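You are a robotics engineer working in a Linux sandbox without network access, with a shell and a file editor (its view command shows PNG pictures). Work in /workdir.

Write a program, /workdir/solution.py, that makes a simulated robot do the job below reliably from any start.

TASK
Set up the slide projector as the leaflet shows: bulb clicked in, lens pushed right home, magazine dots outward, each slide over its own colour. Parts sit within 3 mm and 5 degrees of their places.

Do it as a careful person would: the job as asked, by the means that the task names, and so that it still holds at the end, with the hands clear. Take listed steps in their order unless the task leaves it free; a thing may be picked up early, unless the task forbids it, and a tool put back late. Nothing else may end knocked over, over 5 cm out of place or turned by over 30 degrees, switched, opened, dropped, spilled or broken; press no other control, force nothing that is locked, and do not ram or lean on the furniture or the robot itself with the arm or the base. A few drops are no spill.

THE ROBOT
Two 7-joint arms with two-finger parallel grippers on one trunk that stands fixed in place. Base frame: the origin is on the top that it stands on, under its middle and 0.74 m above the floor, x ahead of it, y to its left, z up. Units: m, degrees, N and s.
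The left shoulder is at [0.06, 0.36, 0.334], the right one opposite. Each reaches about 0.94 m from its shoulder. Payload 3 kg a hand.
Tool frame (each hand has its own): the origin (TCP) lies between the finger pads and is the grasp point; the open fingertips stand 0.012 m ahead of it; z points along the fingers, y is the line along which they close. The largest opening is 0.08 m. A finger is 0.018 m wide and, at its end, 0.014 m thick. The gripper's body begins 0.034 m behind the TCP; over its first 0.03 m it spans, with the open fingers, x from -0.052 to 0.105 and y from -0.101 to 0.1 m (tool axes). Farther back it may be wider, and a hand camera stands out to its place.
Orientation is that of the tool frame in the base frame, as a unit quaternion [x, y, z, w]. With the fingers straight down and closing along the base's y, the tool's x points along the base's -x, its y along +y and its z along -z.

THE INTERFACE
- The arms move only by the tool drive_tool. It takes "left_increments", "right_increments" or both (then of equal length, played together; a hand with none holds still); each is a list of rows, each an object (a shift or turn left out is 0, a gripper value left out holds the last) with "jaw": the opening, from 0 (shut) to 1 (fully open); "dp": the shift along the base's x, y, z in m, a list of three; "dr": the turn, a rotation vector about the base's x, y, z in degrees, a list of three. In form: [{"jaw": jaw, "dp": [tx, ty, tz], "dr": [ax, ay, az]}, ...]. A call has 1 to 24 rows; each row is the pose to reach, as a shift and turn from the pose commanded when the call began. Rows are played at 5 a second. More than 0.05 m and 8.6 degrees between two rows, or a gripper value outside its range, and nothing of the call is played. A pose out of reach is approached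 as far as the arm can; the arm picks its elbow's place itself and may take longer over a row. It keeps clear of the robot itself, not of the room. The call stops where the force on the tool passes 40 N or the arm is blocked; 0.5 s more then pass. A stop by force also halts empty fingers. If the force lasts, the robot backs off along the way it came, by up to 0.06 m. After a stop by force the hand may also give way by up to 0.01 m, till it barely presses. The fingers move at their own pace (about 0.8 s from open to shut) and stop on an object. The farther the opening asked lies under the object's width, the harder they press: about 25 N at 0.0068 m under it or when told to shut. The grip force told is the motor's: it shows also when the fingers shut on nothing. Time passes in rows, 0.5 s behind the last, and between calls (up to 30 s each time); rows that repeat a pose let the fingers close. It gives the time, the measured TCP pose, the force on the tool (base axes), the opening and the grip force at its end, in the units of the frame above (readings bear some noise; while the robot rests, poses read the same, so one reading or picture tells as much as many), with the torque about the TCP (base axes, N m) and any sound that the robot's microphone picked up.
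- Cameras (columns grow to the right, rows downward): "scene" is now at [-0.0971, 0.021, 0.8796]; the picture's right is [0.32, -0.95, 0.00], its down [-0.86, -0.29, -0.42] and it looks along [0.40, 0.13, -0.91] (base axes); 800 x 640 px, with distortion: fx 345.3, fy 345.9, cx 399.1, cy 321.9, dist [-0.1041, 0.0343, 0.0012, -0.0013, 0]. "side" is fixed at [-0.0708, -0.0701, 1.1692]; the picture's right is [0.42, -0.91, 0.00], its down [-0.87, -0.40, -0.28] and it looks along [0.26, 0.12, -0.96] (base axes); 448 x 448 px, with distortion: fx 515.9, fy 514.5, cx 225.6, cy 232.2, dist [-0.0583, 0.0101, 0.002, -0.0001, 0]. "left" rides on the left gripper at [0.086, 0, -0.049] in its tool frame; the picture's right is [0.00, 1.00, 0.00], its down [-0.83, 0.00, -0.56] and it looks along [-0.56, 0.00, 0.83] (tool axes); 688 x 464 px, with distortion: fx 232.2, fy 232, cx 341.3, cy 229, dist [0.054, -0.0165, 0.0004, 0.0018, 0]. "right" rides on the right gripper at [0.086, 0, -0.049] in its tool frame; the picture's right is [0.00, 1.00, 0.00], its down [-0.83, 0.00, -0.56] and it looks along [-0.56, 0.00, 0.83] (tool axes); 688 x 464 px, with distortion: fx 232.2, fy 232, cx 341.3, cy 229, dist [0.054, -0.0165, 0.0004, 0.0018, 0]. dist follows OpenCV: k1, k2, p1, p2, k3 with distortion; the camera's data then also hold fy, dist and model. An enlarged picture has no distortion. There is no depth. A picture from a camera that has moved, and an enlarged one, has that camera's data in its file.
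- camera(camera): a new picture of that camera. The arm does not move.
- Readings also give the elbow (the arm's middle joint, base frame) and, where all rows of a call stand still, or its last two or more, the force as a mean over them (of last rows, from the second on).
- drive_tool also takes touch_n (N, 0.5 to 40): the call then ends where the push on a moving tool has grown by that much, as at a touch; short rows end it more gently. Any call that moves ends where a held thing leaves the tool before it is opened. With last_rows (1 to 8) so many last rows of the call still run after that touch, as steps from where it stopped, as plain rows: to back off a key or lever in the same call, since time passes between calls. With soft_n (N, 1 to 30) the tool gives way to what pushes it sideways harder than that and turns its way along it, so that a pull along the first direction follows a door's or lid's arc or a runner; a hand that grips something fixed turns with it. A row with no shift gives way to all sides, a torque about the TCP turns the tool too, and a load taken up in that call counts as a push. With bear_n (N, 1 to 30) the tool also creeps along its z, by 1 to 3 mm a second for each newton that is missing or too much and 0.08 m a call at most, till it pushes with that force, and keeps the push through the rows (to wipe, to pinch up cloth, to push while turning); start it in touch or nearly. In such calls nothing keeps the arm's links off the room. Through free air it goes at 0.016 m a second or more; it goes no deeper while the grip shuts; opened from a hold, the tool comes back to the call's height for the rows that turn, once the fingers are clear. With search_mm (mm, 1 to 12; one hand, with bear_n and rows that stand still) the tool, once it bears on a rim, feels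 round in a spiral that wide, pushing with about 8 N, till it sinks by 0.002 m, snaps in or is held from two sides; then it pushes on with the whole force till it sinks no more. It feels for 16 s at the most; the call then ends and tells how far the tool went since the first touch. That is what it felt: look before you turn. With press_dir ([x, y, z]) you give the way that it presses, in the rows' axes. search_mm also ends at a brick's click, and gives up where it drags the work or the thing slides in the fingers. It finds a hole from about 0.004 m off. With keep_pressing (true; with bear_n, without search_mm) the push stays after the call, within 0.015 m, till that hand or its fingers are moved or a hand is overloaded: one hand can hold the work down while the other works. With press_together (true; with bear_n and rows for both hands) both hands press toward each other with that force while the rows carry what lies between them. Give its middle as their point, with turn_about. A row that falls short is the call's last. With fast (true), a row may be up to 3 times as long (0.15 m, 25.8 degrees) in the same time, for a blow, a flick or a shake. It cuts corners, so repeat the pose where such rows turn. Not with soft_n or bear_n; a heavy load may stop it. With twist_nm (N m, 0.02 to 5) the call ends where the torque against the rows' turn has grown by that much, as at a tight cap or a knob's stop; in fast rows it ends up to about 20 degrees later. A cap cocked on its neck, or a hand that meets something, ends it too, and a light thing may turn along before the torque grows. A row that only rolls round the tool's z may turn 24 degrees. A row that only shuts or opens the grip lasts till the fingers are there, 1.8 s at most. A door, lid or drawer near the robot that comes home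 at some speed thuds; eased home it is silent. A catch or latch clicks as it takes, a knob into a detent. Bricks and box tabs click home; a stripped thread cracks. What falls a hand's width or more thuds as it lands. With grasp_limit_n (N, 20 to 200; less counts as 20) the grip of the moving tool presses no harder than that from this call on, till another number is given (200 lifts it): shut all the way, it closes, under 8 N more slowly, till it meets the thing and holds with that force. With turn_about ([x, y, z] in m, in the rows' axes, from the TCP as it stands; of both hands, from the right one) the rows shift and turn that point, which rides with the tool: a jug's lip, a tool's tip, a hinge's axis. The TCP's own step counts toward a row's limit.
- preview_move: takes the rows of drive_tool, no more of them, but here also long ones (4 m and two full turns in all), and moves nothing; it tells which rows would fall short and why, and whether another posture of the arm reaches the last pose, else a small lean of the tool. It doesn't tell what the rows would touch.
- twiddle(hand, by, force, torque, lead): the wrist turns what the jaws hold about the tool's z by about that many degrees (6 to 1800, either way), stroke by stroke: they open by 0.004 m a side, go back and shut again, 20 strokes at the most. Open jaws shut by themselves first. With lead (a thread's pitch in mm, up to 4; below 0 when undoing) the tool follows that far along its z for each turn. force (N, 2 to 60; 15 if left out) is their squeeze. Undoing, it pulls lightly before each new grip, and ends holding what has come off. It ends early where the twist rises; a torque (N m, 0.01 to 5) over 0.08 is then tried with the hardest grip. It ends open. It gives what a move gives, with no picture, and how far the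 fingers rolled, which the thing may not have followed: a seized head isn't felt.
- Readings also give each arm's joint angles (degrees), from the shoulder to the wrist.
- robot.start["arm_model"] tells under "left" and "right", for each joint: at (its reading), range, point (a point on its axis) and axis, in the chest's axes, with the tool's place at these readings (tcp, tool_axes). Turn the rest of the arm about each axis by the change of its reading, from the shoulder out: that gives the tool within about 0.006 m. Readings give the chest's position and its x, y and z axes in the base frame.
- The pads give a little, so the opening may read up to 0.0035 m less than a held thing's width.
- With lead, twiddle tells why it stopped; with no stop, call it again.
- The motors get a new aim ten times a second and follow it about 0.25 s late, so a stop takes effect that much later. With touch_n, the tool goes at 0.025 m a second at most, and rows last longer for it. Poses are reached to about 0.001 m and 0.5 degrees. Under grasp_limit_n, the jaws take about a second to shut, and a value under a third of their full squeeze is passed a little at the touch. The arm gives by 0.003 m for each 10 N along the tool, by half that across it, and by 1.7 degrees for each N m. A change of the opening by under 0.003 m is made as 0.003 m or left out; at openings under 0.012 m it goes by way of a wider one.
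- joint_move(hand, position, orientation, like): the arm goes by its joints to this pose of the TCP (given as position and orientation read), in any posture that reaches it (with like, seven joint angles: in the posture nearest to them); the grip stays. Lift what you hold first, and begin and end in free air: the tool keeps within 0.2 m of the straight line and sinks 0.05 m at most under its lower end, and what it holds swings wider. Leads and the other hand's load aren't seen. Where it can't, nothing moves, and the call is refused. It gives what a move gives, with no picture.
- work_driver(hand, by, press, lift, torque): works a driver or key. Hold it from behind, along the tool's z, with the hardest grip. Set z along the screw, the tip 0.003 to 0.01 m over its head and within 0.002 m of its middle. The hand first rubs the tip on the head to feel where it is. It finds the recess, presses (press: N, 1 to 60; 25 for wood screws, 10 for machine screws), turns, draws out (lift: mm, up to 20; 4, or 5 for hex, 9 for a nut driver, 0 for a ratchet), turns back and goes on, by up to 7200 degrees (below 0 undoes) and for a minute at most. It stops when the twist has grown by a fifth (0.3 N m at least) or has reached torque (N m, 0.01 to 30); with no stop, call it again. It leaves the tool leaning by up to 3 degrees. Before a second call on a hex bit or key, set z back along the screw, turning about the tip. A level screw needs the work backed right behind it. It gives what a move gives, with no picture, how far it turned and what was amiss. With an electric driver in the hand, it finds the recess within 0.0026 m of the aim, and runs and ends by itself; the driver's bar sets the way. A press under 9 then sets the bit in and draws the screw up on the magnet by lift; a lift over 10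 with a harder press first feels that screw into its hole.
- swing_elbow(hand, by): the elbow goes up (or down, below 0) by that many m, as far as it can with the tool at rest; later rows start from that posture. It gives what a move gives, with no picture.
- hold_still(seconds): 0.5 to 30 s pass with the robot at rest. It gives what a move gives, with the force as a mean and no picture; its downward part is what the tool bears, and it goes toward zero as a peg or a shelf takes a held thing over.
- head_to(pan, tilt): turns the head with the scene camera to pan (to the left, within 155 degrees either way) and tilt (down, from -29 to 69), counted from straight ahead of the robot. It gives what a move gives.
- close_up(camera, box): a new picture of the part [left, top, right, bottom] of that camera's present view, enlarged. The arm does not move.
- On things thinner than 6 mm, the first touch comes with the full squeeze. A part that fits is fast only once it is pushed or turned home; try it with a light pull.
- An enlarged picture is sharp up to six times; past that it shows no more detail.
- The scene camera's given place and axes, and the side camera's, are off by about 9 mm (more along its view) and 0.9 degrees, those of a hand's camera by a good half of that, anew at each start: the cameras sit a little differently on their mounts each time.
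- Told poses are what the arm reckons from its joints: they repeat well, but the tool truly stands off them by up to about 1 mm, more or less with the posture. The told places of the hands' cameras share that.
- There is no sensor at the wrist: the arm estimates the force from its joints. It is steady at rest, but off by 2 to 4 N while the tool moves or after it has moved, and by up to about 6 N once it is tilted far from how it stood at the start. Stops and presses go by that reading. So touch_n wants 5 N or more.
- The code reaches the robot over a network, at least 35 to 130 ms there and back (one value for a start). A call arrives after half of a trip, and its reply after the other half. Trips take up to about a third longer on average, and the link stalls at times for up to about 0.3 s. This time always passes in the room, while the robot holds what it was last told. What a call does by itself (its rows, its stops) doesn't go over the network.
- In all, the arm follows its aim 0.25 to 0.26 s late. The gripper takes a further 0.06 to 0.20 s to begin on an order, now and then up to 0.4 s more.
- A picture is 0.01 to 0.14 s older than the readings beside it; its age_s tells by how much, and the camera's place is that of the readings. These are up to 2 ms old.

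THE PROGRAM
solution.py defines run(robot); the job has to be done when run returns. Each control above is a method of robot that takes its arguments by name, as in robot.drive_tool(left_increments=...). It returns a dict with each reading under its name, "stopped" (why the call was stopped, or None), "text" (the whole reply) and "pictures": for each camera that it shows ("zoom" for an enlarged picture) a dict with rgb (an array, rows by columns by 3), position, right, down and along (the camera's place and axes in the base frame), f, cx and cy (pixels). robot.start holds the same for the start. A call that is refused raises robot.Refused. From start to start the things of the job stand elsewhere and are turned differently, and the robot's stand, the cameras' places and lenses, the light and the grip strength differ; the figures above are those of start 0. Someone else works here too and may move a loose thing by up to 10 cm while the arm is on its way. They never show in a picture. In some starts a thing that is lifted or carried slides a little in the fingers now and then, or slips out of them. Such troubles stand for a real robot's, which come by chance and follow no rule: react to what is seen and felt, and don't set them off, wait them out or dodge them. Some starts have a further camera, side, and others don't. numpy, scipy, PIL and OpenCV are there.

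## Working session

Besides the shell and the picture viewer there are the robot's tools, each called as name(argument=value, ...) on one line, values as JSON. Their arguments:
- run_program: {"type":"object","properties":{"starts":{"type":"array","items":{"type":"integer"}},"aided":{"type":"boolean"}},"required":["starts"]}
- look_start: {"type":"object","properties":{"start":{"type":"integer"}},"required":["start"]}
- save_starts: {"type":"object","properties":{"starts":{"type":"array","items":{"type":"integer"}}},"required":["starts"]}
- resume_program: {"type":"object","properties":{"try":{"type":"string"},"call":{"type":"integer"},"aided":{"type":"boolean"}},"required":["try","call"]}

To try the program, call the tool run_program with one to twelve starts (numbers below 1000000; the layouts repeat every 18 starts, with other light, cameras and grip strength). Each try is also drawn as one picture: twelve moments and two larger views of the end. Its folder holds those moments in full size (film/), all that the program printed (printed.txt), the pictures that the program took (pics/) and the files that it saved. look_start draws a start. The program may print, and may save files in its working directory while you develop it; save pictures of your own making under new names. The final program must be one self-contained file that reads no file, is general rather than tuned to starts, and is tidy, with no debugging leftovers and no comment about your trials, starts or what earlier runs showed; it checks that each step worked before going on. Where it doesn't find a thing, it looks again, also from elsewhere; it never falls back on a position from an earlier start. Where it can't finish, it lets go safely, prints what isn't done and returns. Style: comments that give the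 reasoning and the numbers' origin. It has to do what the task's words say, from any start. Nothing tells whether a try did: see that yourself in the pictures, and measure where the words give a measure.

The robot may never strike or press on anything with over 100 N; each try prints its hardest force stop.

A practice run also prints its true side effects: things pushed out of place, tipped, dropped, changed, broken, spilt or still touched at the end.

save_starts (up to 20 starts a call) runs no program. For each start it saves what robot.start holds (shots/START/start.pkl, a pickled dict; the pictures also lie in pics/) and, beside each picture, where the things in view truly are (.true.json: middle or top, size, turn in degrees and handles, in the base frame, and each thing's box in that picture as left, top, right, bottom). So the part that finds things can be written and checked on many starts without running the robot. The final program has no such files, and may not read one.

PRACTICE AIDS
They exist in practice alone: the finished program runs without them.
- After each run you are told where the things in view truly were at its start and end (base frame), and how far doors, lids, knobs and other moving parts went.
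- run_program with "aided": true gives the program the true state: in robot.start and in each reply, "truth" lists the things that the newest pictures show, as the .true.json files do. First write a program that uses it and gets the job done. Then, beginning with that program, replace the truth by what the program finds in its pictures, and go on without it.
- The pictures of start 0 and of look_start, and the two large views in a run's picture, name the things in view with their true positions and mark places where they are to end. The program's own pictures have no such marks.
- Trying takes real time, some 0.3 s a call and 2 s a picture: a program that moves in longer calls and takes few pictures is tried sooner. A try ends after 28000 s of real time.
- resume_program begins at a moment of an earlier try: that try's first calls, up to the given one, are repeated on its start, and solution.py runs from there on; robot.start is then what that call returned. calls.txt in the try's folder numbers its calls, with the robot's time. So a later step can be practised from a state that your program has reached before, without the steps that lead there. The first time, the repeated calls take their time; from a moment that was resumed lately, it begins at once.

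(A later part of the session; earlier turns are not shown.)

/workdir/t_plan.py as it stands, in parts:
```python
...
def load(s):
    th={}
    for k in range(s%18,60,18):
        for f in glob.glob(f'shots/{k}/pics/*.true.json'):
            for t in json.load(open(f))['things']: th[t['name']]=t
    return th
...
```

```bash
cd /workdir && cat src/rig.py src/kit.py src/plan.py
```

```text
# ---------------------------------------------------------------- the robot's controls
class Setback(Exception):
    """A step didn't work; the job looks at things anew and goes on from what it finds."""


class Rig:
    """Moves and pictures in terms of poses."""

    def __init__(self, robot):
        self.robot, self.read = robot, dict(robot.start)
        self.lens = robot.start["pictures"]
        self.mount = {hand: inv(self.tool(hand)) @ told_pose(self.lens[hand]) for hand in OTHER}
        self.scene_mount = np.eye(4)
        self.rested = True

    def do(self, control, **arguments):
        try:
            reply = getattr(self.robot, control)(**arguments)
        except self.robot.Refused as refusal:
            raise Setback(f"{control} was refused: {refusal}")
        self.read.update(reply)
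        self.rested = control == "hold_still"
        return reply

    def tool(self, hand):
        rotation = Rotation.from_quat(self.read[hand + "_orientation"]).as_matrix()
        return pose(self.read[hand + "_position"], rotation)

    def angles(self, hand):
        return np.array(self.read[hand + "_joint angles"], float)

    def width(self, hand):
        return self.read[hand + "_width"]

    def rest(self):
        """Let the arms settle, so that readings and pictures belong together."""
        if not self.rested:
            self.do("hold_still", seconds=0.6)

    def jaws(self, hand, width):
        self.do("drive_tool", **{hand + "_increments": [{"jaw": float(np.clip(width / 0.08, 0, 1))}] * 2})

    def glide(self, hand, goals, step=0.02, **options):
        """Move the tool straight through these poses, `step` m a row. Gives why it was stopped, or None."""
        way = [self.tool(hand)]
        for goal in goals:
            start = way[-1]
            distance, angle = apart(start, goal)
            n = max(1, int(np.ceil(max(distance / step, angle / 4))))
            way += [between(start, goal, (i + 1) / n) for i in range(n)]
        for first in range(0, len(way) - 1, 24):
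            start = way[first]
            rows = [{"dp": (T[:3, 3] - start[:3, 3]).tolist(),
                     "dr": Rotation.from_matrix(T[:3, :3] @ start[:3, :3].T).as_rotvec(degrees=True).tolist()}
                    for T in way[first + 1:first + 25]]
            stopped = self.do("drive_tool", **{hand + "_increments": rows}, **options)["stopped"]
            if stopped:
                return stopped
        return None

    def swing(self, hand, goal):
        """Go to a posture by the joints, in steps short enough to leave the arm no other way."""
        start = self.angles(hand)
        n = max(1, int(np.ceil(np.abs(goal - start).max() / 60)))
        for i in range(n):
            like = start + (goal - start) * (i + 1) / n
            T = tool_pose(hand, like)
            stopped = self.do("joint_move", hand=hand, position=T[:3, 3].tolist(), like=like.tolist(),
                              orientation=Rotation.from_matrix(T[:3, :3]).as_quat().tolist())["stopped"]
            if stopped:
                raise Setback(f"the {hand} arm was stopped: {stopped}")

    def zoom(self, camera, T, points):
        """An enlarged picture of these points by a camera that stands at T."""
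        lens = self.lens[camera]
        local = apply(inv(T), points)
        local[:, 2] = np.maximum(local[:, 2], 0.3 * np.linalg.norm(local, axis=1))
        size = np.array(np.shape(lens["rgb"])[1::-1])
        pixels = np.clip(local[:, :2] / local[:, 2:] * lens["f"] + [lens["cx"], lens["cy"]], 0, size)
        # Past six times there is no more detail.
        half = size / 2 * np.clip((np.ptp(pixels, axis=0) / size).max() * 1.06, 1 / 6, 1)
        middle = np.clip((pixels.min(0) + pixels.max(0)) / 2, half, size - half)
        limits = np.round([*(middle - half), *(middle + half)]).astype(int).tolist()
        return self.do("close_up", camera=camera, box=limits)["pictures"]["zoom"]

    def shot(self, hand, points):
        """A picture of these points by a hand's camera. Its place follows from the tool's reading."""
        self.rest()
        tool = self.tool(hand)
        picture = self.zoom(hand, tool @ self.mount[hand], points)
        self.rested = True
        shot = Shot(picture, tool @ self.mount[hand])
        shot.screens = box_solids([(T, half + 0.001) for T, half in placed(tool, hand_boxes(self.width(hand))[5:])])
        return shot

    def calibrate(self, hand):
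        """Find how the hand's camera really sits, from where it shows the open fingers."""
        tool, width = self.tool(hand), self.width(hand)
        shots = []
        for side in (1, -1):
            finger = corners([box(-10, 10, side * (width * 500 - 6), side * (width * 500 + 30), -24, 18)])
            shots.append(Shot(self.zoom(hand, tool @ self.mount[hand], apply(tool, finger)), self.mount[hand]))
        # The camera is off by some 5 mm and half a degree; the fingers seem to be off by as much.
        T, found, _ = fit(fingers_shape(width), np.eye(4), shots, [0.005] * 3 + [0.4] * 3, 0.009, axes=self.mount[hand])
        T, found, _ = fit(fingers_shape(width), T, shots, [0.002] * 3 + [0.3] * 3, 0.0008, blur=0.0001)
        if found < 0.45:
            return False
        self.mount[hand] = inv(T) @ self.mount[hand]
        return True

    def overview(self):
        """The whole table from the head, pieced together from four enlarged pictures."""
        self.rest()
        f, size = 900, np.array([1600, 1000])
        whole = np.zeros((size[1], size[0], 3), np.uint8)
        for side in itertools.product((-1, 1), repeat=2):
            rays = np.array([[0, 0, 1], [*(size * side / 2 / f), 1]]) - np.append(side, 0) * [[0.02], [0]]
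            picture = self.zoom("scene", np.eye(4), rays)
            k = f / picture["f"]
            warp = np.array([[k, 0, size[0] / 2 - k * picture["cx"]], [0, k, size[1] / 2 - k * picture["cy"]]])
            cv2.warpAffine(np.asarray(picture["rgb"]), warp, tuple(size), whole, borderMode=cv2.BORDER_TRANSPARENT)
        self.rested = True
        return Shot({"rgb": whole, "f": f, "cx": size[0] / 2, "cy": size[1] / 2}, told_pose(picture) @ self.scene_mount)


# ---------------------------------------------------------------- how each part is held and where it goes
Grip = namedtuple("Grip", "T width cost")  # the tool in the part's frame, and the part's width there
PAD = 0.003  # the pads' middle lies this far ahead of the TCP


def grips(at, closing, approach, width, leans=(0,), cost=0.0):
    """Grips with the pads' middle at this point of a part, either way round, leaning about the closing line."""
    return [Grip(pose(np.array(at) / 1000, np.column_stack([np.cross(y, approach), y, approach]))
                 @ turn("y", lean) @ shift(z=-PAD), width / 1000, cost + (lean / 40) ** 2)
            for y in (closing, -closing) for lean in leans]


def mm(x=0.0, y=0.0, z=0.0):
    return shift(x / 1000, y / 1000, z / 1000)


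class Part:
    """A thing on the table. `alike` lists the turns that leave it as it was.

    For a part that is to be put in, `seat` is its place in the frame of its `home`, `entry` the offsets (mm)
    by which it gets there, from far to near, and `push` the force (N) that tells that it is down.
    """

    def __init__(self, name, shape, boxes, alike=(np.eye(4),), grips=(), home=None, seat=None, entry=(), push=8):
        self.name, self.shape, self.boxes, self.alike, self.grips = name, shape, boxes, alike, grips
        self.home, self.seat, self.entry, self.push = home, seat, entry, push
        self.landings = [(0.0, np.eye(4))]  # (cost, its pose relative to the seat when it is let go)
        self.T = None  # where it is; relative to the tool while it is held
        self.hand = None
        self.done = False


def plate_grips(thickness, side, by_faces):
    top = side / 2 - 6  # the shanks then stay above the plate's neighbours
    return (grips((0, 0, top), X, -Z, thickness, (0, 15, -15, 30, -30), by_faces)
            + grips((0, 0, top - 4), Y, -Z, side, (0, 15, -15, 30, -30), 2 - by_faces))


def make_kit():
    half_turn = [np.eye(4), turn("z", 180)]
    round_about = [turn("z", angle) for angle in range(0, 360, 15)]
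    projector = Part("projector", projector_shape(), PROJECTOR_BOXES)
    bulb = Part("bulb", bulb_shape(), [box(-14, 14, -14, 14, -17.6, 28.5), box(-8, 8, -8, 8, -28.5, -17.6)], round_about,
                grips((0, 0, 12), Y, -Z, 28) + grips((2, 0, 5), Y, -X, 28, (0, 12, -12, 25, -25, 45, -45), 1)
                + grips((2, 0, -6), Y, -X, 28, (0, 20, -20), 2) + grips((2, 0, 0), Z, -X, 57, (0,), 3),
                projector, mm(SOCKET_X, AXIS_Y, 87.5), [(0, 0, 45), (0, 0, 16)], 30)
    glasses = [Part(name, plate_shape(thickness, 52, 0.8, 20), [box(-thickness / 2, thickness / 2, -26, 26, -26, 26)],
                    half_turn, plate_grips(thickness, 52, 2), projector, mm(x, AXIS_Y, AXIS_Z), [(0, 0, 68), (0, 0, 31)])
               for name, thickness, x in (("condenser", 10, CONDENSER_X), ("heat filter", 5, FILTER_X))]
    cover = Part("cover", cover_shape(), [box(-62, 62, -40, 40, 0, 78), box(-25, 25, -7, 7, 78, 96)], half_turn,
                 grips((0, 0, 89), Y, -Z, 14) + grips((0, 0, 92), Y, -Z, 14, (15, -15, 30, -30), 0.5)
                 + grips((0, 0, 89), X, -Z, 50, (0,), 1.5),
                 projector, mm(-55, AXIS_Y, 50), [(0, 0, 90), (0, 0, 72)])
    lens = Part("lens", lens_shape(), [box(-18, 18, -18, 18, -36, 4), box(-23, 23, -23, 23, 4, 36)], round_about,
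                grips((2, 0, 21), Y, -X, 46, (0, 15, -15, 30, -30, 45, -45)) + grips((2, 0, -20), Y, -X, 36, (0, 20, -20), 4),
                projector, mm(74, AXIS_Y, AXIS_Z) @ turn("y", 90), [(48, 0, 45), (48, 0, 0), (44, 0, 0)], 30)
    magazine = Part("magazine", magazine_shape(), [box(-59, 59, -29, 29, 0, 28)], [np.eye(4)],
                    grips((33, 0, 24), Y, -Z, 58, (0, 10, -10)) + grips((-25, 0, 22), Y, -Z, 58, (0, 25, -25), 3),
                    projector, mm(0, TRAY_Y, 50), [(0, 0, 60), (0, 0, 15)])
    # The cover stands in the way of the hand's body, so the magazine lands on its outer edge, leaning outward.
    magazine.landings = [(lean / 8, mm(0, -28.6) @ turn("x", lean) @ mm(0, 29)) for lean in (7, 9, 11)]
    slides = [Part(colour + " slide", plate_shape(3, 50, 1), [box(-1.5, 1.5, -25, 25, -25, 25)], half_turn,
                   plate_grips(3, 50, 0), magazine, mm(PITCH * (k - 2), 0, 29), [(0, 0, 70), (0, 0, 29)])
              for k, colour in enumerate(("red", "white", "blue", "yellow", "green"))]
    steps = [bulb, *glasses, cover, lens, magazine, *slides]
    slope = np.degrees(np.arctan2(265, 148.5))
    leaflet = Part("leaflet", leaflet_shape(), placed(mm(0, -96.5) @ turn("x", slope), [box(-210, 210, 0, 304, -25, 3)])
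                   + [box(-210, 210, -40, 100, 0, 95), box(-210, 210, 10, 100, 0, 190), box(-210, 210, 45, 100, 0, 268)])
    others = [Part(name, block_shape(limits), [box(*limits)], half_turn) for name, limits in (
        ("glass rack", (-45, 45, -30, 30, 0, 20)), ("slide rack", (-90, 90, -29.5, 29.5, 0, 18)),
        ("lamp block", (-30, 30, -30, 30, 0, 19)), ("lens cradle", (-36, 36, -22, 22, 0, 16)))]
    return {part.name: part for part in [projector, leaflet] + steps + others}, steps


# ---------------------------------------------------------------- choosing hands, grips and postures
Visit = namedtuple("Visit", "cost poses angles choice")  # the tool's way, the posture to begin in, what was chosen
NOWHERE = Visit(np.inf, None, None, None)
PARK = np.array([20, -35, -62, 135, -25, 65, -40.0])  # out to the side, where the arm hides little of the table
HOVER = 0.075  # from this far back, the hand's camera has a part in the middle of its picture
HANDOVER_COST = 5.0


def sampled(poses, step=0.012):
    return [between(a, b, s) for a, b in zip(poses, poses[1:])
            for s in np.linspace(0, 1, int(apart(a, b)[0] / step) + 2)]


class Planner:
    """Knows where the things are, and finds ways for the hands among them."""

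    def __init__(self, rig):
        self.rig = rig
        self.kit, self.steps = make_kit()
        self.unseen = []  # boxes that stand for things not yet found

    def where(self, part):
        return self.rig.tool(part.hand) @ part.T if part.hand else part.T

    def hull(self, hand):
        """The hand's boxes with those of its load."""
        return hand_boxes(self.rig.width(hand)) + [
            b for part in self.kit.values() if part.hand == hand for b in placed(part.T, part.boxes)]

    def boxes(self, without=()):
        return self.unseen + [b for part in self.kit.values() if part.T is not None and not part.hand
                              and part not in without for b in placed(part.T, part.boxes)]

    def space(self, hand, without=(), other_angles=PARK):
        return Space(hand, self.boxes(without), other_angles, self.hull(OTHER[hand]))

    def best_visit(self, space, ways, hull, limit=np.inf):
        """The cheapest of these ways (cost, tool poses, choice) that the hand has room for."""
        if not ways:
            return NOWHERE
        clear = []
        gaps, lows = space.tool_gap(np.array([poses[-1] for _, poses, _ in ways]), hull)
        for (cost, poses, choice), gap, low in zip(ways, gaps, lows):
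            if gap > 0.001 and low > 0.0005 and cost < limit:
                gap = space.tool_gap(np.array(sampled(poses) or poses), hull)[0].min()
                clear.append((cost + narrowness(gap, 0.001, 0.012), poses, choice))
        cost, index, angles = space.best_posture([way[:2] for way in clear], hull, self.rig.angles(space.hand), limit)
        return NOWHERE if index is None else Visit(cost, clear[index][1], angles, clear[index][2])

    def pick_visit(self, hand, part, grip, limit=np.inf):
        """How this hand takes the part where it lies; the choice is (turn of the part, opening)."""
        space = self.space(hand, [part])
        ways = []
        for same in part.alike:
            tool = part.T @ same @ grip.T
            if tool[2, 2] < -0.3:
                ways.append((0.0, [tool @ shift(z=-HOVER), tool], same))
        best = NOWHERE
        for play, cost in ((0.016, 0.0), (0.006, 1.5)):
            opening = min(grip.width + play, 0.08)
            visit = self.best_visit(space, ways, hand_boxes(opening), min(limit, best.cost) - cost)
            if visit.poses:
                best = visit._replace(cost=visit.cost + cost, choice=(visit.choice, opening))
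        return best

    @staticmethod
    def entry_poses(part, landing, held):
        """The tool's way into the seat, for a part held at this pose."""
        last = part.seat @ landing @ inv(held)
        return [part.home.T @ mm(*offset) @ last for offset in part.entry] + [part.home.T @ last]

    def seat_visit(self, hand, part, held, width, limit=np.inf):
        """How this hand puts the part in; the choice is the part's pose relative to the seat."""
        ways = [(cost, self.entry_poses(part, landing @ same, held), landing @ same)
                for cost, landing in part.landings for same in part.alike]
        return self.best_visit(self.space(hand, [part]), ways, hand_boxes(width + 0.005), limit)

    @staticmethod
    def hands_apart(part, held, width, grip):
        """Turns of the part with which a second hand has room for this grip, each with a cost."""
        first = stacked(hand_boxes(width + 0.008))
        boxes, halves = stacked(hand_boxes(min(grip.width + 0.012, 0.08)))
        tools = np.array([held @ same @ grip.T @ shift(z=-back) for same in part.alike for back in (0, 0.02, 0.05)])
        gaps = box_gap(tools[:, None] @ boxes, halves, *first).reshape(-1, 3).min(1)
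        # The wrists need room too, so the hands come from well apart.
        costs = [narrowness(gap, 0.003, 0.015) + 2 * max(T[2, 2], 0) if T[2, 2] < 0.45 else np.inf
                 for gap, T in zip(gaps, tools[::3])]
        return [(cost, same) for cost, same in zip(costs, part.alike) if cost < np.inf]

    def plan_pick(self, part):
        """The hand, grip and visit to take a part with: one that will also put it in, else one to pass it on."""
        choices = sorted(itertools.product(part.grips, OTHER), key=lambda choice: choice[0].cost)
        best, picks, seats = (np.inf, None), {}, {}
        for i, (grip, hand) in enumerate(choices):
            picks[i] = self.pick_visit(hand, part, grip, best[0] - grip.cost)
            so_far = grip.cost + picks[i].cost
            if so_far < best[0]:
                total = so_far + self.seat_visit(hand, part, inv(grip.T), grip.width, best[0] - so_far).cost
                if total < best[0]:
                    best = (total, i)
        for i, (grip, hand) in enumerate(choices):
            so_far = grip.cost + picks[i].cost + HANDOVER_COST
            for j, (second, taker) in enumerate(choices):
                if taker != hand and so_far + second.cost < best[0]:
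                    room = min([cost for cost, _ in self.hands_apart(part, inv(grip.T), grip.width, second)] + [np.inf])
                    if so_far + second.cost + room < best[0]:
                        if j not in seats:
                            seats[j] = self.seat_visit(taker, part, inv(second.T), second.width).cost
                        # A second hand that can't put the part in either passes it back.
                        total = so_far + second.cost + room + min(seats[j], 4 * HANDOVER_COST)
                        if total < best[0]:
                            best = (total, i)
        if best[1] is None:
            raise Setback(f"no hand can get at the {part.name}")
        grip, hand = choices[best[1]]
        return hand, grip, picks[best[1]], best[0]
```

```bash
cd /workdir && cat dev.py t_plan.py x4.py summ.py mont.py
```

```text
import pickle,time,sys,json,glob,os
for f in ('head','kin','room','edges','parts'): exec(open(f'/workdir/src/{f}.py').read())
np.set_printoptions(precision=3,suppress=True,linewidth=200)
def draw(shot,items,scale=1,gain=1.0):
    im=cv2.resize(np.clip(shot.rgb[...,::-1]*float(gain),0,255).astype(np.uint8),None,fx=scale,fy=scale,interpolation=cv2.INTER_CUBIC)
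    for shape,T in items:
        m=Marks(shape,T,shot,0.001,most=5000)
        if not len(m.index): continue
        ag=m.agreement(np.zeros(len(m.index)),0.0005).max(1)
        for p,a in zip(m.pixels,ag):
            cv2.circle(im,tuple(((p+0.5)*scale*16-8).astype(int)),16,(0,255,0) if a>0.4 else (0,0,255),-1,cv2.LINE_AA,4)
    return im
def sheet(ims,cols,out='v/a.png',w=None):
    if w: ims=[cv2.resize(i,(w,int(i.shape[0]*w/i.shape[1])),interpolation=cv2.INTER_AREA) for i in ims]
    h=max(i.shape[0] for i in ims);w=max(i.shape[1] for i in ims)
    ims=[cv2.copyMakeBorder(i,0,h-i.shape[0],0,w-i.shape[1],cv2.BORDER_CONSTANT) for i in ims]
    while len(ims)%cols: ims.append(np.zeros_like(ims[0]))
    cv2.imwrite(out,np.vstack([np.hstack(ims[i:i+cols]) for i in range(0,len(ims),cols)]))
from dev import *
for f in ('rig','kit','plan'): exec(open(f'/workdir/src/{f}.py').read())
NAMES={'slide projector':'projector','condenser lens':'condenser','lamp house cover':'cover','projection lens':'lens','slide magazine':'magazine','projector bulb':'bulb'}
def truth_pose(t,bulb_yaw=0):
    n=NAMES.get(t['name'],t['name']); c=np.array(t['centre']); T=pose(c)@turn('z',t['yaw'])
    if n=='bulb': return n,pose(c)@turn('z',bulb_yaw)@turn('y',-90)@turn('z',0) if t['tilt']>45 else pose(c)
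    if n=='lens': return n,T@turn('y',90)
    if n in('condenser','heat filter') or n.endswith(' slide'): return n,T
    return n,T@shift(z=-t['size'][2]/2)
def load(s):
    th={}
    for k in range(s%18,60,18):
        for f in glob.glob(f'shots/{k}/pics/*.true.json'):
            for t in json.load(open(f))['things']: th[t['name']]=t
    return th
class FakeRig:
    def angles(s,h): return PARK
    def width(s,h): return 0.08
if __name__=='__main__':
  for s in map(int,sys.argv[1:]):
    P=Planner(FakeRig()); th=load(s)
    for t in th.values():
        n,T=truth_pose(t); P.kit[n].T=T
    print('==',s,'missing',[n for n,p in P.kit.items() if p.T is None],'proj yaw',th['slide projector']['yaw'])
    for p in P.steps:
        if p.T is not None:
          for by in ((0,45,90,135,180,225,270,315) if p.name=='bulb' else (0,)):
            if p.name=='bulb': p.T=truth_pose(th['projector bulb'],by)[1]
            t=time.time()
            try:
                h,g,v,c=P.plan_pick(p); sv=P.seat_visit(h,p,inv(g.T),g.width)
                print('  %-12s %3d %-5s grip %2d w%2.0f pick %.1f seat %.1f tot %.1f  %.1fs'%(p.name,by,h,[x is g for x in p.grips].index(True),g.width*1000,v.cost,sv.cost,c,time.time()-t),v.angles.round(),None if sv.angles is None else sv.angles.round())
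            except Setback as e: print('  ',by,e,'%.1fs'%(time.time()-t))
        p.T=p.home.T@p.seat
import pickle,time
def run(robot):
    r=Rig(robot); out={'truth':{t['name']:t for t in robot.start['truth']}}
    def truth():
        for t in r.read.get('truth',[]): out['truth'].setdefault(t['name'],t)
    leaf=[box(420,800,-500,500,0,268),box(50,650,-700,700,0,120)]
    PARK=np.array([-65,-15,0,135,0,60,-45.])
    def go(h,q):
        sp=Space(h,leaf,r.angles(OTHER[h]),hand_boxes(.08)); t=time.time()
        way=sp.route(r.angles(h),q,hand_boxes(.08)); print('route',h,None if way is None else len(way),'%.2f'%(time.time()-t))
        for c in way: r.swing(h,c); print('   off',(r.angles(h)-c).round())
    for h in OTHER: go(h,PARK)
    r.do('head_to',pan=0,tilt=66); r.rest()
    zs=[]; z0=r.zoom
    def zoom(*a):
        p=z0(*a); zs.append(p); truth(); return p
    r.zoom=zoom
    out['mount0']=dict(r.mount); out['width']={h:r.width(h) for h in OTHER}
    for h in OTHER:
        m=r.mount[h]; ok=r.calibrate(h); D=inv(m)@r.mount[h]; print(h,ok,D[:3,3]*1000,Rotation.from_matrix(D[:3,:3]).as_rotvec(degrees=True))
    out['fingers']=list(zs); out['mount']=dict(r.mount)
    def keep(s): return dict(pic=dict(rgb=s.rgb,f=s.f,cx=s.centre[0],cy=s.centre[1]),pose=s.pose,angles={h:r.angles(h) for h in OTHER},tools={h:r.tool(h) for h in OTHER})
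    s=r.overview(); out['scene']=keep(s)
    go('left',np.array([-60,-15,0,135,0,60,-170.]))
    out['left']=keep(r.shot('left',corners([box(-60,380,400,680,0,30)])))
    out['left2']=keep(r.shot('left',corners([box(150,500,100,500,0,30)])))
    pickle.dump(out,open('over.pkl','wb'))
import pickle,json,glob,sys
import numpy as np
for s in map(int,sys.argv[1:]):
    d=pickle.load(open(f'shots/{s}/start.pkl','rb'))
    th={}
    for f in glob.glob(f'shots/{s}/pics/*.true.json'):
        for t in json.load(open(f))['things']: th[t['name']]=t
    print('==',s,list(d['pictures']),'L',d['left_position'],d['left_orientation'],'R',d['right_position'],d['right_orientation'],d['head pan, tilt'],d['chest position'])
    print('   sh',d['arm_model']['left']['point'][0],d['arm_model']['right']['point'][0], 'cam',d['pictures']['scene']['position'],d['pictures']['scene']['f'],d['pictures']['scene']['rgb'].shape,d['pictures']['left']['f'],d['pictures']['left']['rgb'].shape)
    for n,t in th.items():
        print('   %-18s'%n,t['centre'],t['size'],t['yaw'],t['tilt'],t['foot_top_z'],{k:v for k,v in t.items() if k not in('name','centre','size','yaw','tilt','foot_top_z','box')} or '')
import sys,cv2,numpy as np
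# mont.py out cols width files...
out,cols,w=sys.argv[1],int(sys.argv[2]),int(sys.argv[3])
ims=[]
for f in sys.argv[4:]:
    im=cv2.imread(f); im=cv2.resize(im,(w,int(im.shape[0]*w/im.shape[1])),interpolation=cv2.INTER_AREA)
    cv2.putText(im,f.split('/')[-1][:-4],(4,16),0,0.5,(0,255,255),1); ims.append(im)
h=max(i.shape[0] for i in ims)
ims=[np.vstack([i,np.zeros((h-i.shape[0],w,3),np.uint8)]) for i in ims]
while len(ims)%cols: ims.append(np.zeros_like(ims[0]))
cv2.imwrite(out,np.vstack([np.hstack(ims[i:i+cols]) for i in range(0,len(ims),cols)]))
```

View /workdir/start0/pics/000_scene.png

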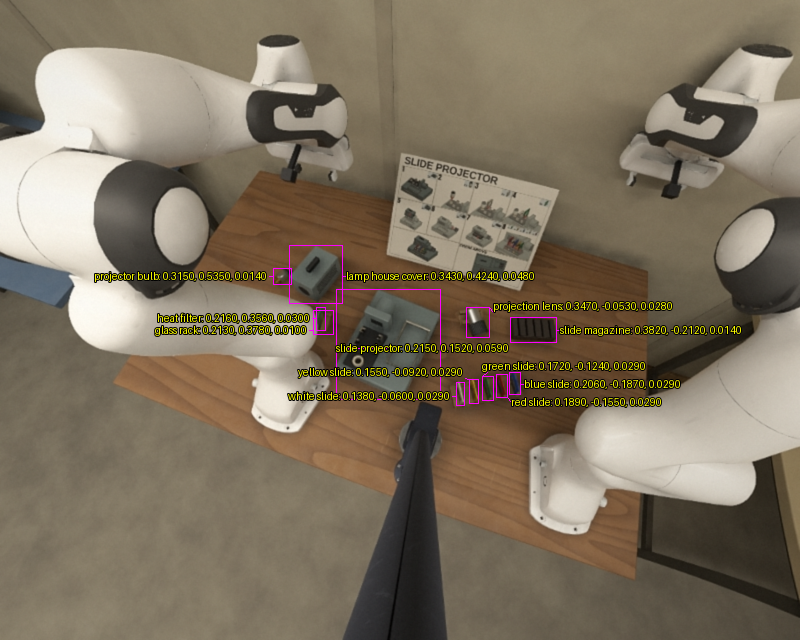

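```bash
cd /workdir && ls runs v s1 s2 | head -150; python3 summ.py 0 13; cat > /tmp/a.py <<'E'
from dev import *
d=pickle.load(open('runs/009_start13/over.pkl','rb'))
cv2.imwrite('v/a.png',d['scene']['pic']['rgb'][...,::-1])
E
cp /tmp/a.py a.py; python3 a.py
```

```text
runs:
002_start0
004_start1
005_start1
006_start1
007_start1
008_start5
009_start0
009_start13

s1:
00_park.png
01_fingers.png
02_proj.png
03_proj.png
04_proj.png
05_proj.png
06_proj.png
07_proj.png
08_deck.png
09_deck.png
10_barrel.png
11_barrel.png
12_barrel.png
13_magazines.png
14_magazines.png
15_magazines.png
16_magazines.png
17_magazines.png
18_racks.png
19_racks.png
20_racks.png
21_lensp.png
22_lensp.png
23_cradlel.png
24_park.png
25_coverl.png
26_coverl.png
27_coverl.png
28_coverl.png
29_rackg.png
30_foot.png

s2:
00_park.png
01_fing.png
02_fing.png
03_fing.png
04_fing.png
05_fing.png
06_fing.png
07_fing.png
08_fing.png
09_fing.png
10_fing.png
11_fing.png
12_fing.png
13_fing.png
14_fing.png
15_fing.png
16_fing.png
17_fing.png
18_fing.png
19_fing.png
20_fing.png
21_proj.png
22_proj.png
23_proj.png
24_proj.png
25_proj.png
26_proj.png
27_bulbp.png
28_bulbp.png
29_bulbp.png
30_bulbp.png
31_bulbp.png
32_lensc.png
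33_lensc.png
34_park.png
35_proj.png
36_proj.png
37_proj.png
38_proj.png
39_proj.png
40_proj.png
41_leaf.png
42_leaf.png
43_leaf.png
44_leaf.png
45_leaf.png
46_pole.png
47_foot.png
48_foot.png
49_arm.png

v:
a.png
b.png
m0.png
m1.png
m2.png
m3.png
m4.png
== 0 ['scene', 'right', 'left', 'side'] L [0.4643, 0.4219, 0.3132] [0.0, 1.0, 0.0, 0.0] R [0.6943, -0.3591, 0.3125] [0.0, 1.0, 0.001, 0.0] [18.5, 64.9] [-0.0001, -0.0002, 0.3342]
   sh [0.06, 0.36, 0.0] [0.06, -0.36, 0.0] cam [-0.0971  0.021   0.8796] 345.3 (640, 800, 3) 232.2 (464, 688, 3)
   slide projector    [0.215, 0.152, 0.059] [0.25, 0.19, 0.118] -6.0 0 [0.0, 0.118] 
   condenser lens     [0.21, 0.4, 0.03] [0.01, 0.052, 0.052] -82.0 0 [0.004, 0.056] 
   heat filter        [0.216, 0.356, 0.03] [0.005, 0.052, 0.052] -82.0 0 [0.004, 0.056] 
   lamp house cover   [0.343, 0.424, 0.048] [0.124, 0.08, 0.096] -12.0 0 [0.0, 0.096] 
   projection lens    [0.347, -0.053, 0.028] [0.072, 0.046, 0.046] -145.0 14 [-0.004, 0.06] 
   slide magazine     [0.382, -0.212, 0.014] [0.118, 0.058, 0.028] 105.0 0 [0.0, 0.028] 
   red slide          [0.189, -0.155, 0.029] [0.003, 0.05, 0.05] -62.0 0 [0.004, 0.054] 
   white slide        [0.138, -0.06, 0.029] [0.003, 0.05, 0.05] -62.0 0 [0.004, 0.054] 
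   blue slide         [0.206, -0.187, 0.029] [0.003, 0.05, 0.05] -62.0 0 [0.004, 0.054] 
   yellow slide       [0.155, -0.092, 0.029] [0.003, 0.05, 0.05] -62.0 0 [0.004, 0.054] 
   green slide        [0.172, -0.124, 0.029] [0.003, 0.05, 0.05] -62.0 0 [0.004, 0.054] 
   projector bulb     [0.315, 0.535, 0.014] [0.028, 0.028, 0.057] 85.0 90 [0.0, 0.028] 
   glass rack         [0.213, 0.378, 0.01] [0.09, 0.06, 0.02] -82.0 0 [0.0, 0.02] 
   lamp block         [0.21, 0.495, 0.01] [0.06, 0.06, 0.019] -90.0 0 [0.0, 0.019] 
== 13 ['scene', 'right', 'left', 'side'] L [0.544, -0.076, 0.2821] [0.0, 1.0, 0.0, 0.0] R [0.3271, -0.4333, 0.3224] [0.0, 1.0, 0.0, 0.001] [-8.0, 63.4] [0.0002, -0.0001, 0.3338]
   sh [0.06, 0.36, 0.0] [0.06, -0.36, 0.0] cam [-0.0922 -0.0096  0.8814] 368.6 (640, 800, 3) 232.2 (464, 688, 3)
   slide projector    [0.258, -0.123, 0.059] [0.25, 0.19, 0.118] 89.0 0 [0.0, 0.118] 
   condenser lens     [0.246, 0.115, 0.03] [0.01, 0.052, 0.052] -109.0 0 [0.004, 0.056] 
   heat filter        [0.232, 0.074, 0.03] [0.005, 0.052, 0.052] -109.0 0 [0.004, 0.056] 
   lamp house cover   [0.4, 0.178, 0.048] [0.124, 0.08, 0.096] -105.0 0 [0.0, 0.096] 
   projection lens    [0.424, -0.145, 0.023] [0.072, 0.046, 0.046] -112.0 0 [0.0, 0.046] 
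   slide magazine     [0.487, -0.519, 0.014] [0.118, 0.058, 0.028] -129.0 0 [0.0, 0.028] 
   red slide          [0.338, -0.412, 0.029] [0.003, 0.05, 0.05] -67.0 0 [0.004, 0.054] 
   white slide        [0.296, -0.312, 0.029] [0.003, 0.05, 0.05] -67.0 0 [0.004, 0.054] 
   blue slide         [0.352, -0.445, 0.029] [0.003, 0.05, 0.05] -67.0 0 [0.004, 0.054] 
   yellow slide       [0.31, -0.346, 0.029] [0.003, 0.05, 0.05] -67.0 0 [0.004, 0.054] 
   green slide        [0.324, -0.379, 0.029] [0.003, 0.05, 0.05] -67.0 0 [0.004, 0.054] 
   projector bulb     [0.062, 0.238, 0.014] [0.028, 0.028, 0.057] 115.0 90 [0.0, 0.028] 
   leaflet            [0.638, -0.074, 0.133] [0.42, 0.193, 0.265] -85.0 0 [0.0, 0.265] 
   slide rack         [0.324, -0.379, 0.009] [0.18, 0.059, 0.018] -67.0 0 [0.0, 0.018] 
   lens cradle        [0.425, -0.325, 0.008] [0.072, 0.044, 0.016] -90.0 0 [0.0, 0.016] 
   glass rack         [0.239, 0.095, 0.01] [0.09, 0.06, 0.02] -109.0 0 [0.0, 0.02] 
```

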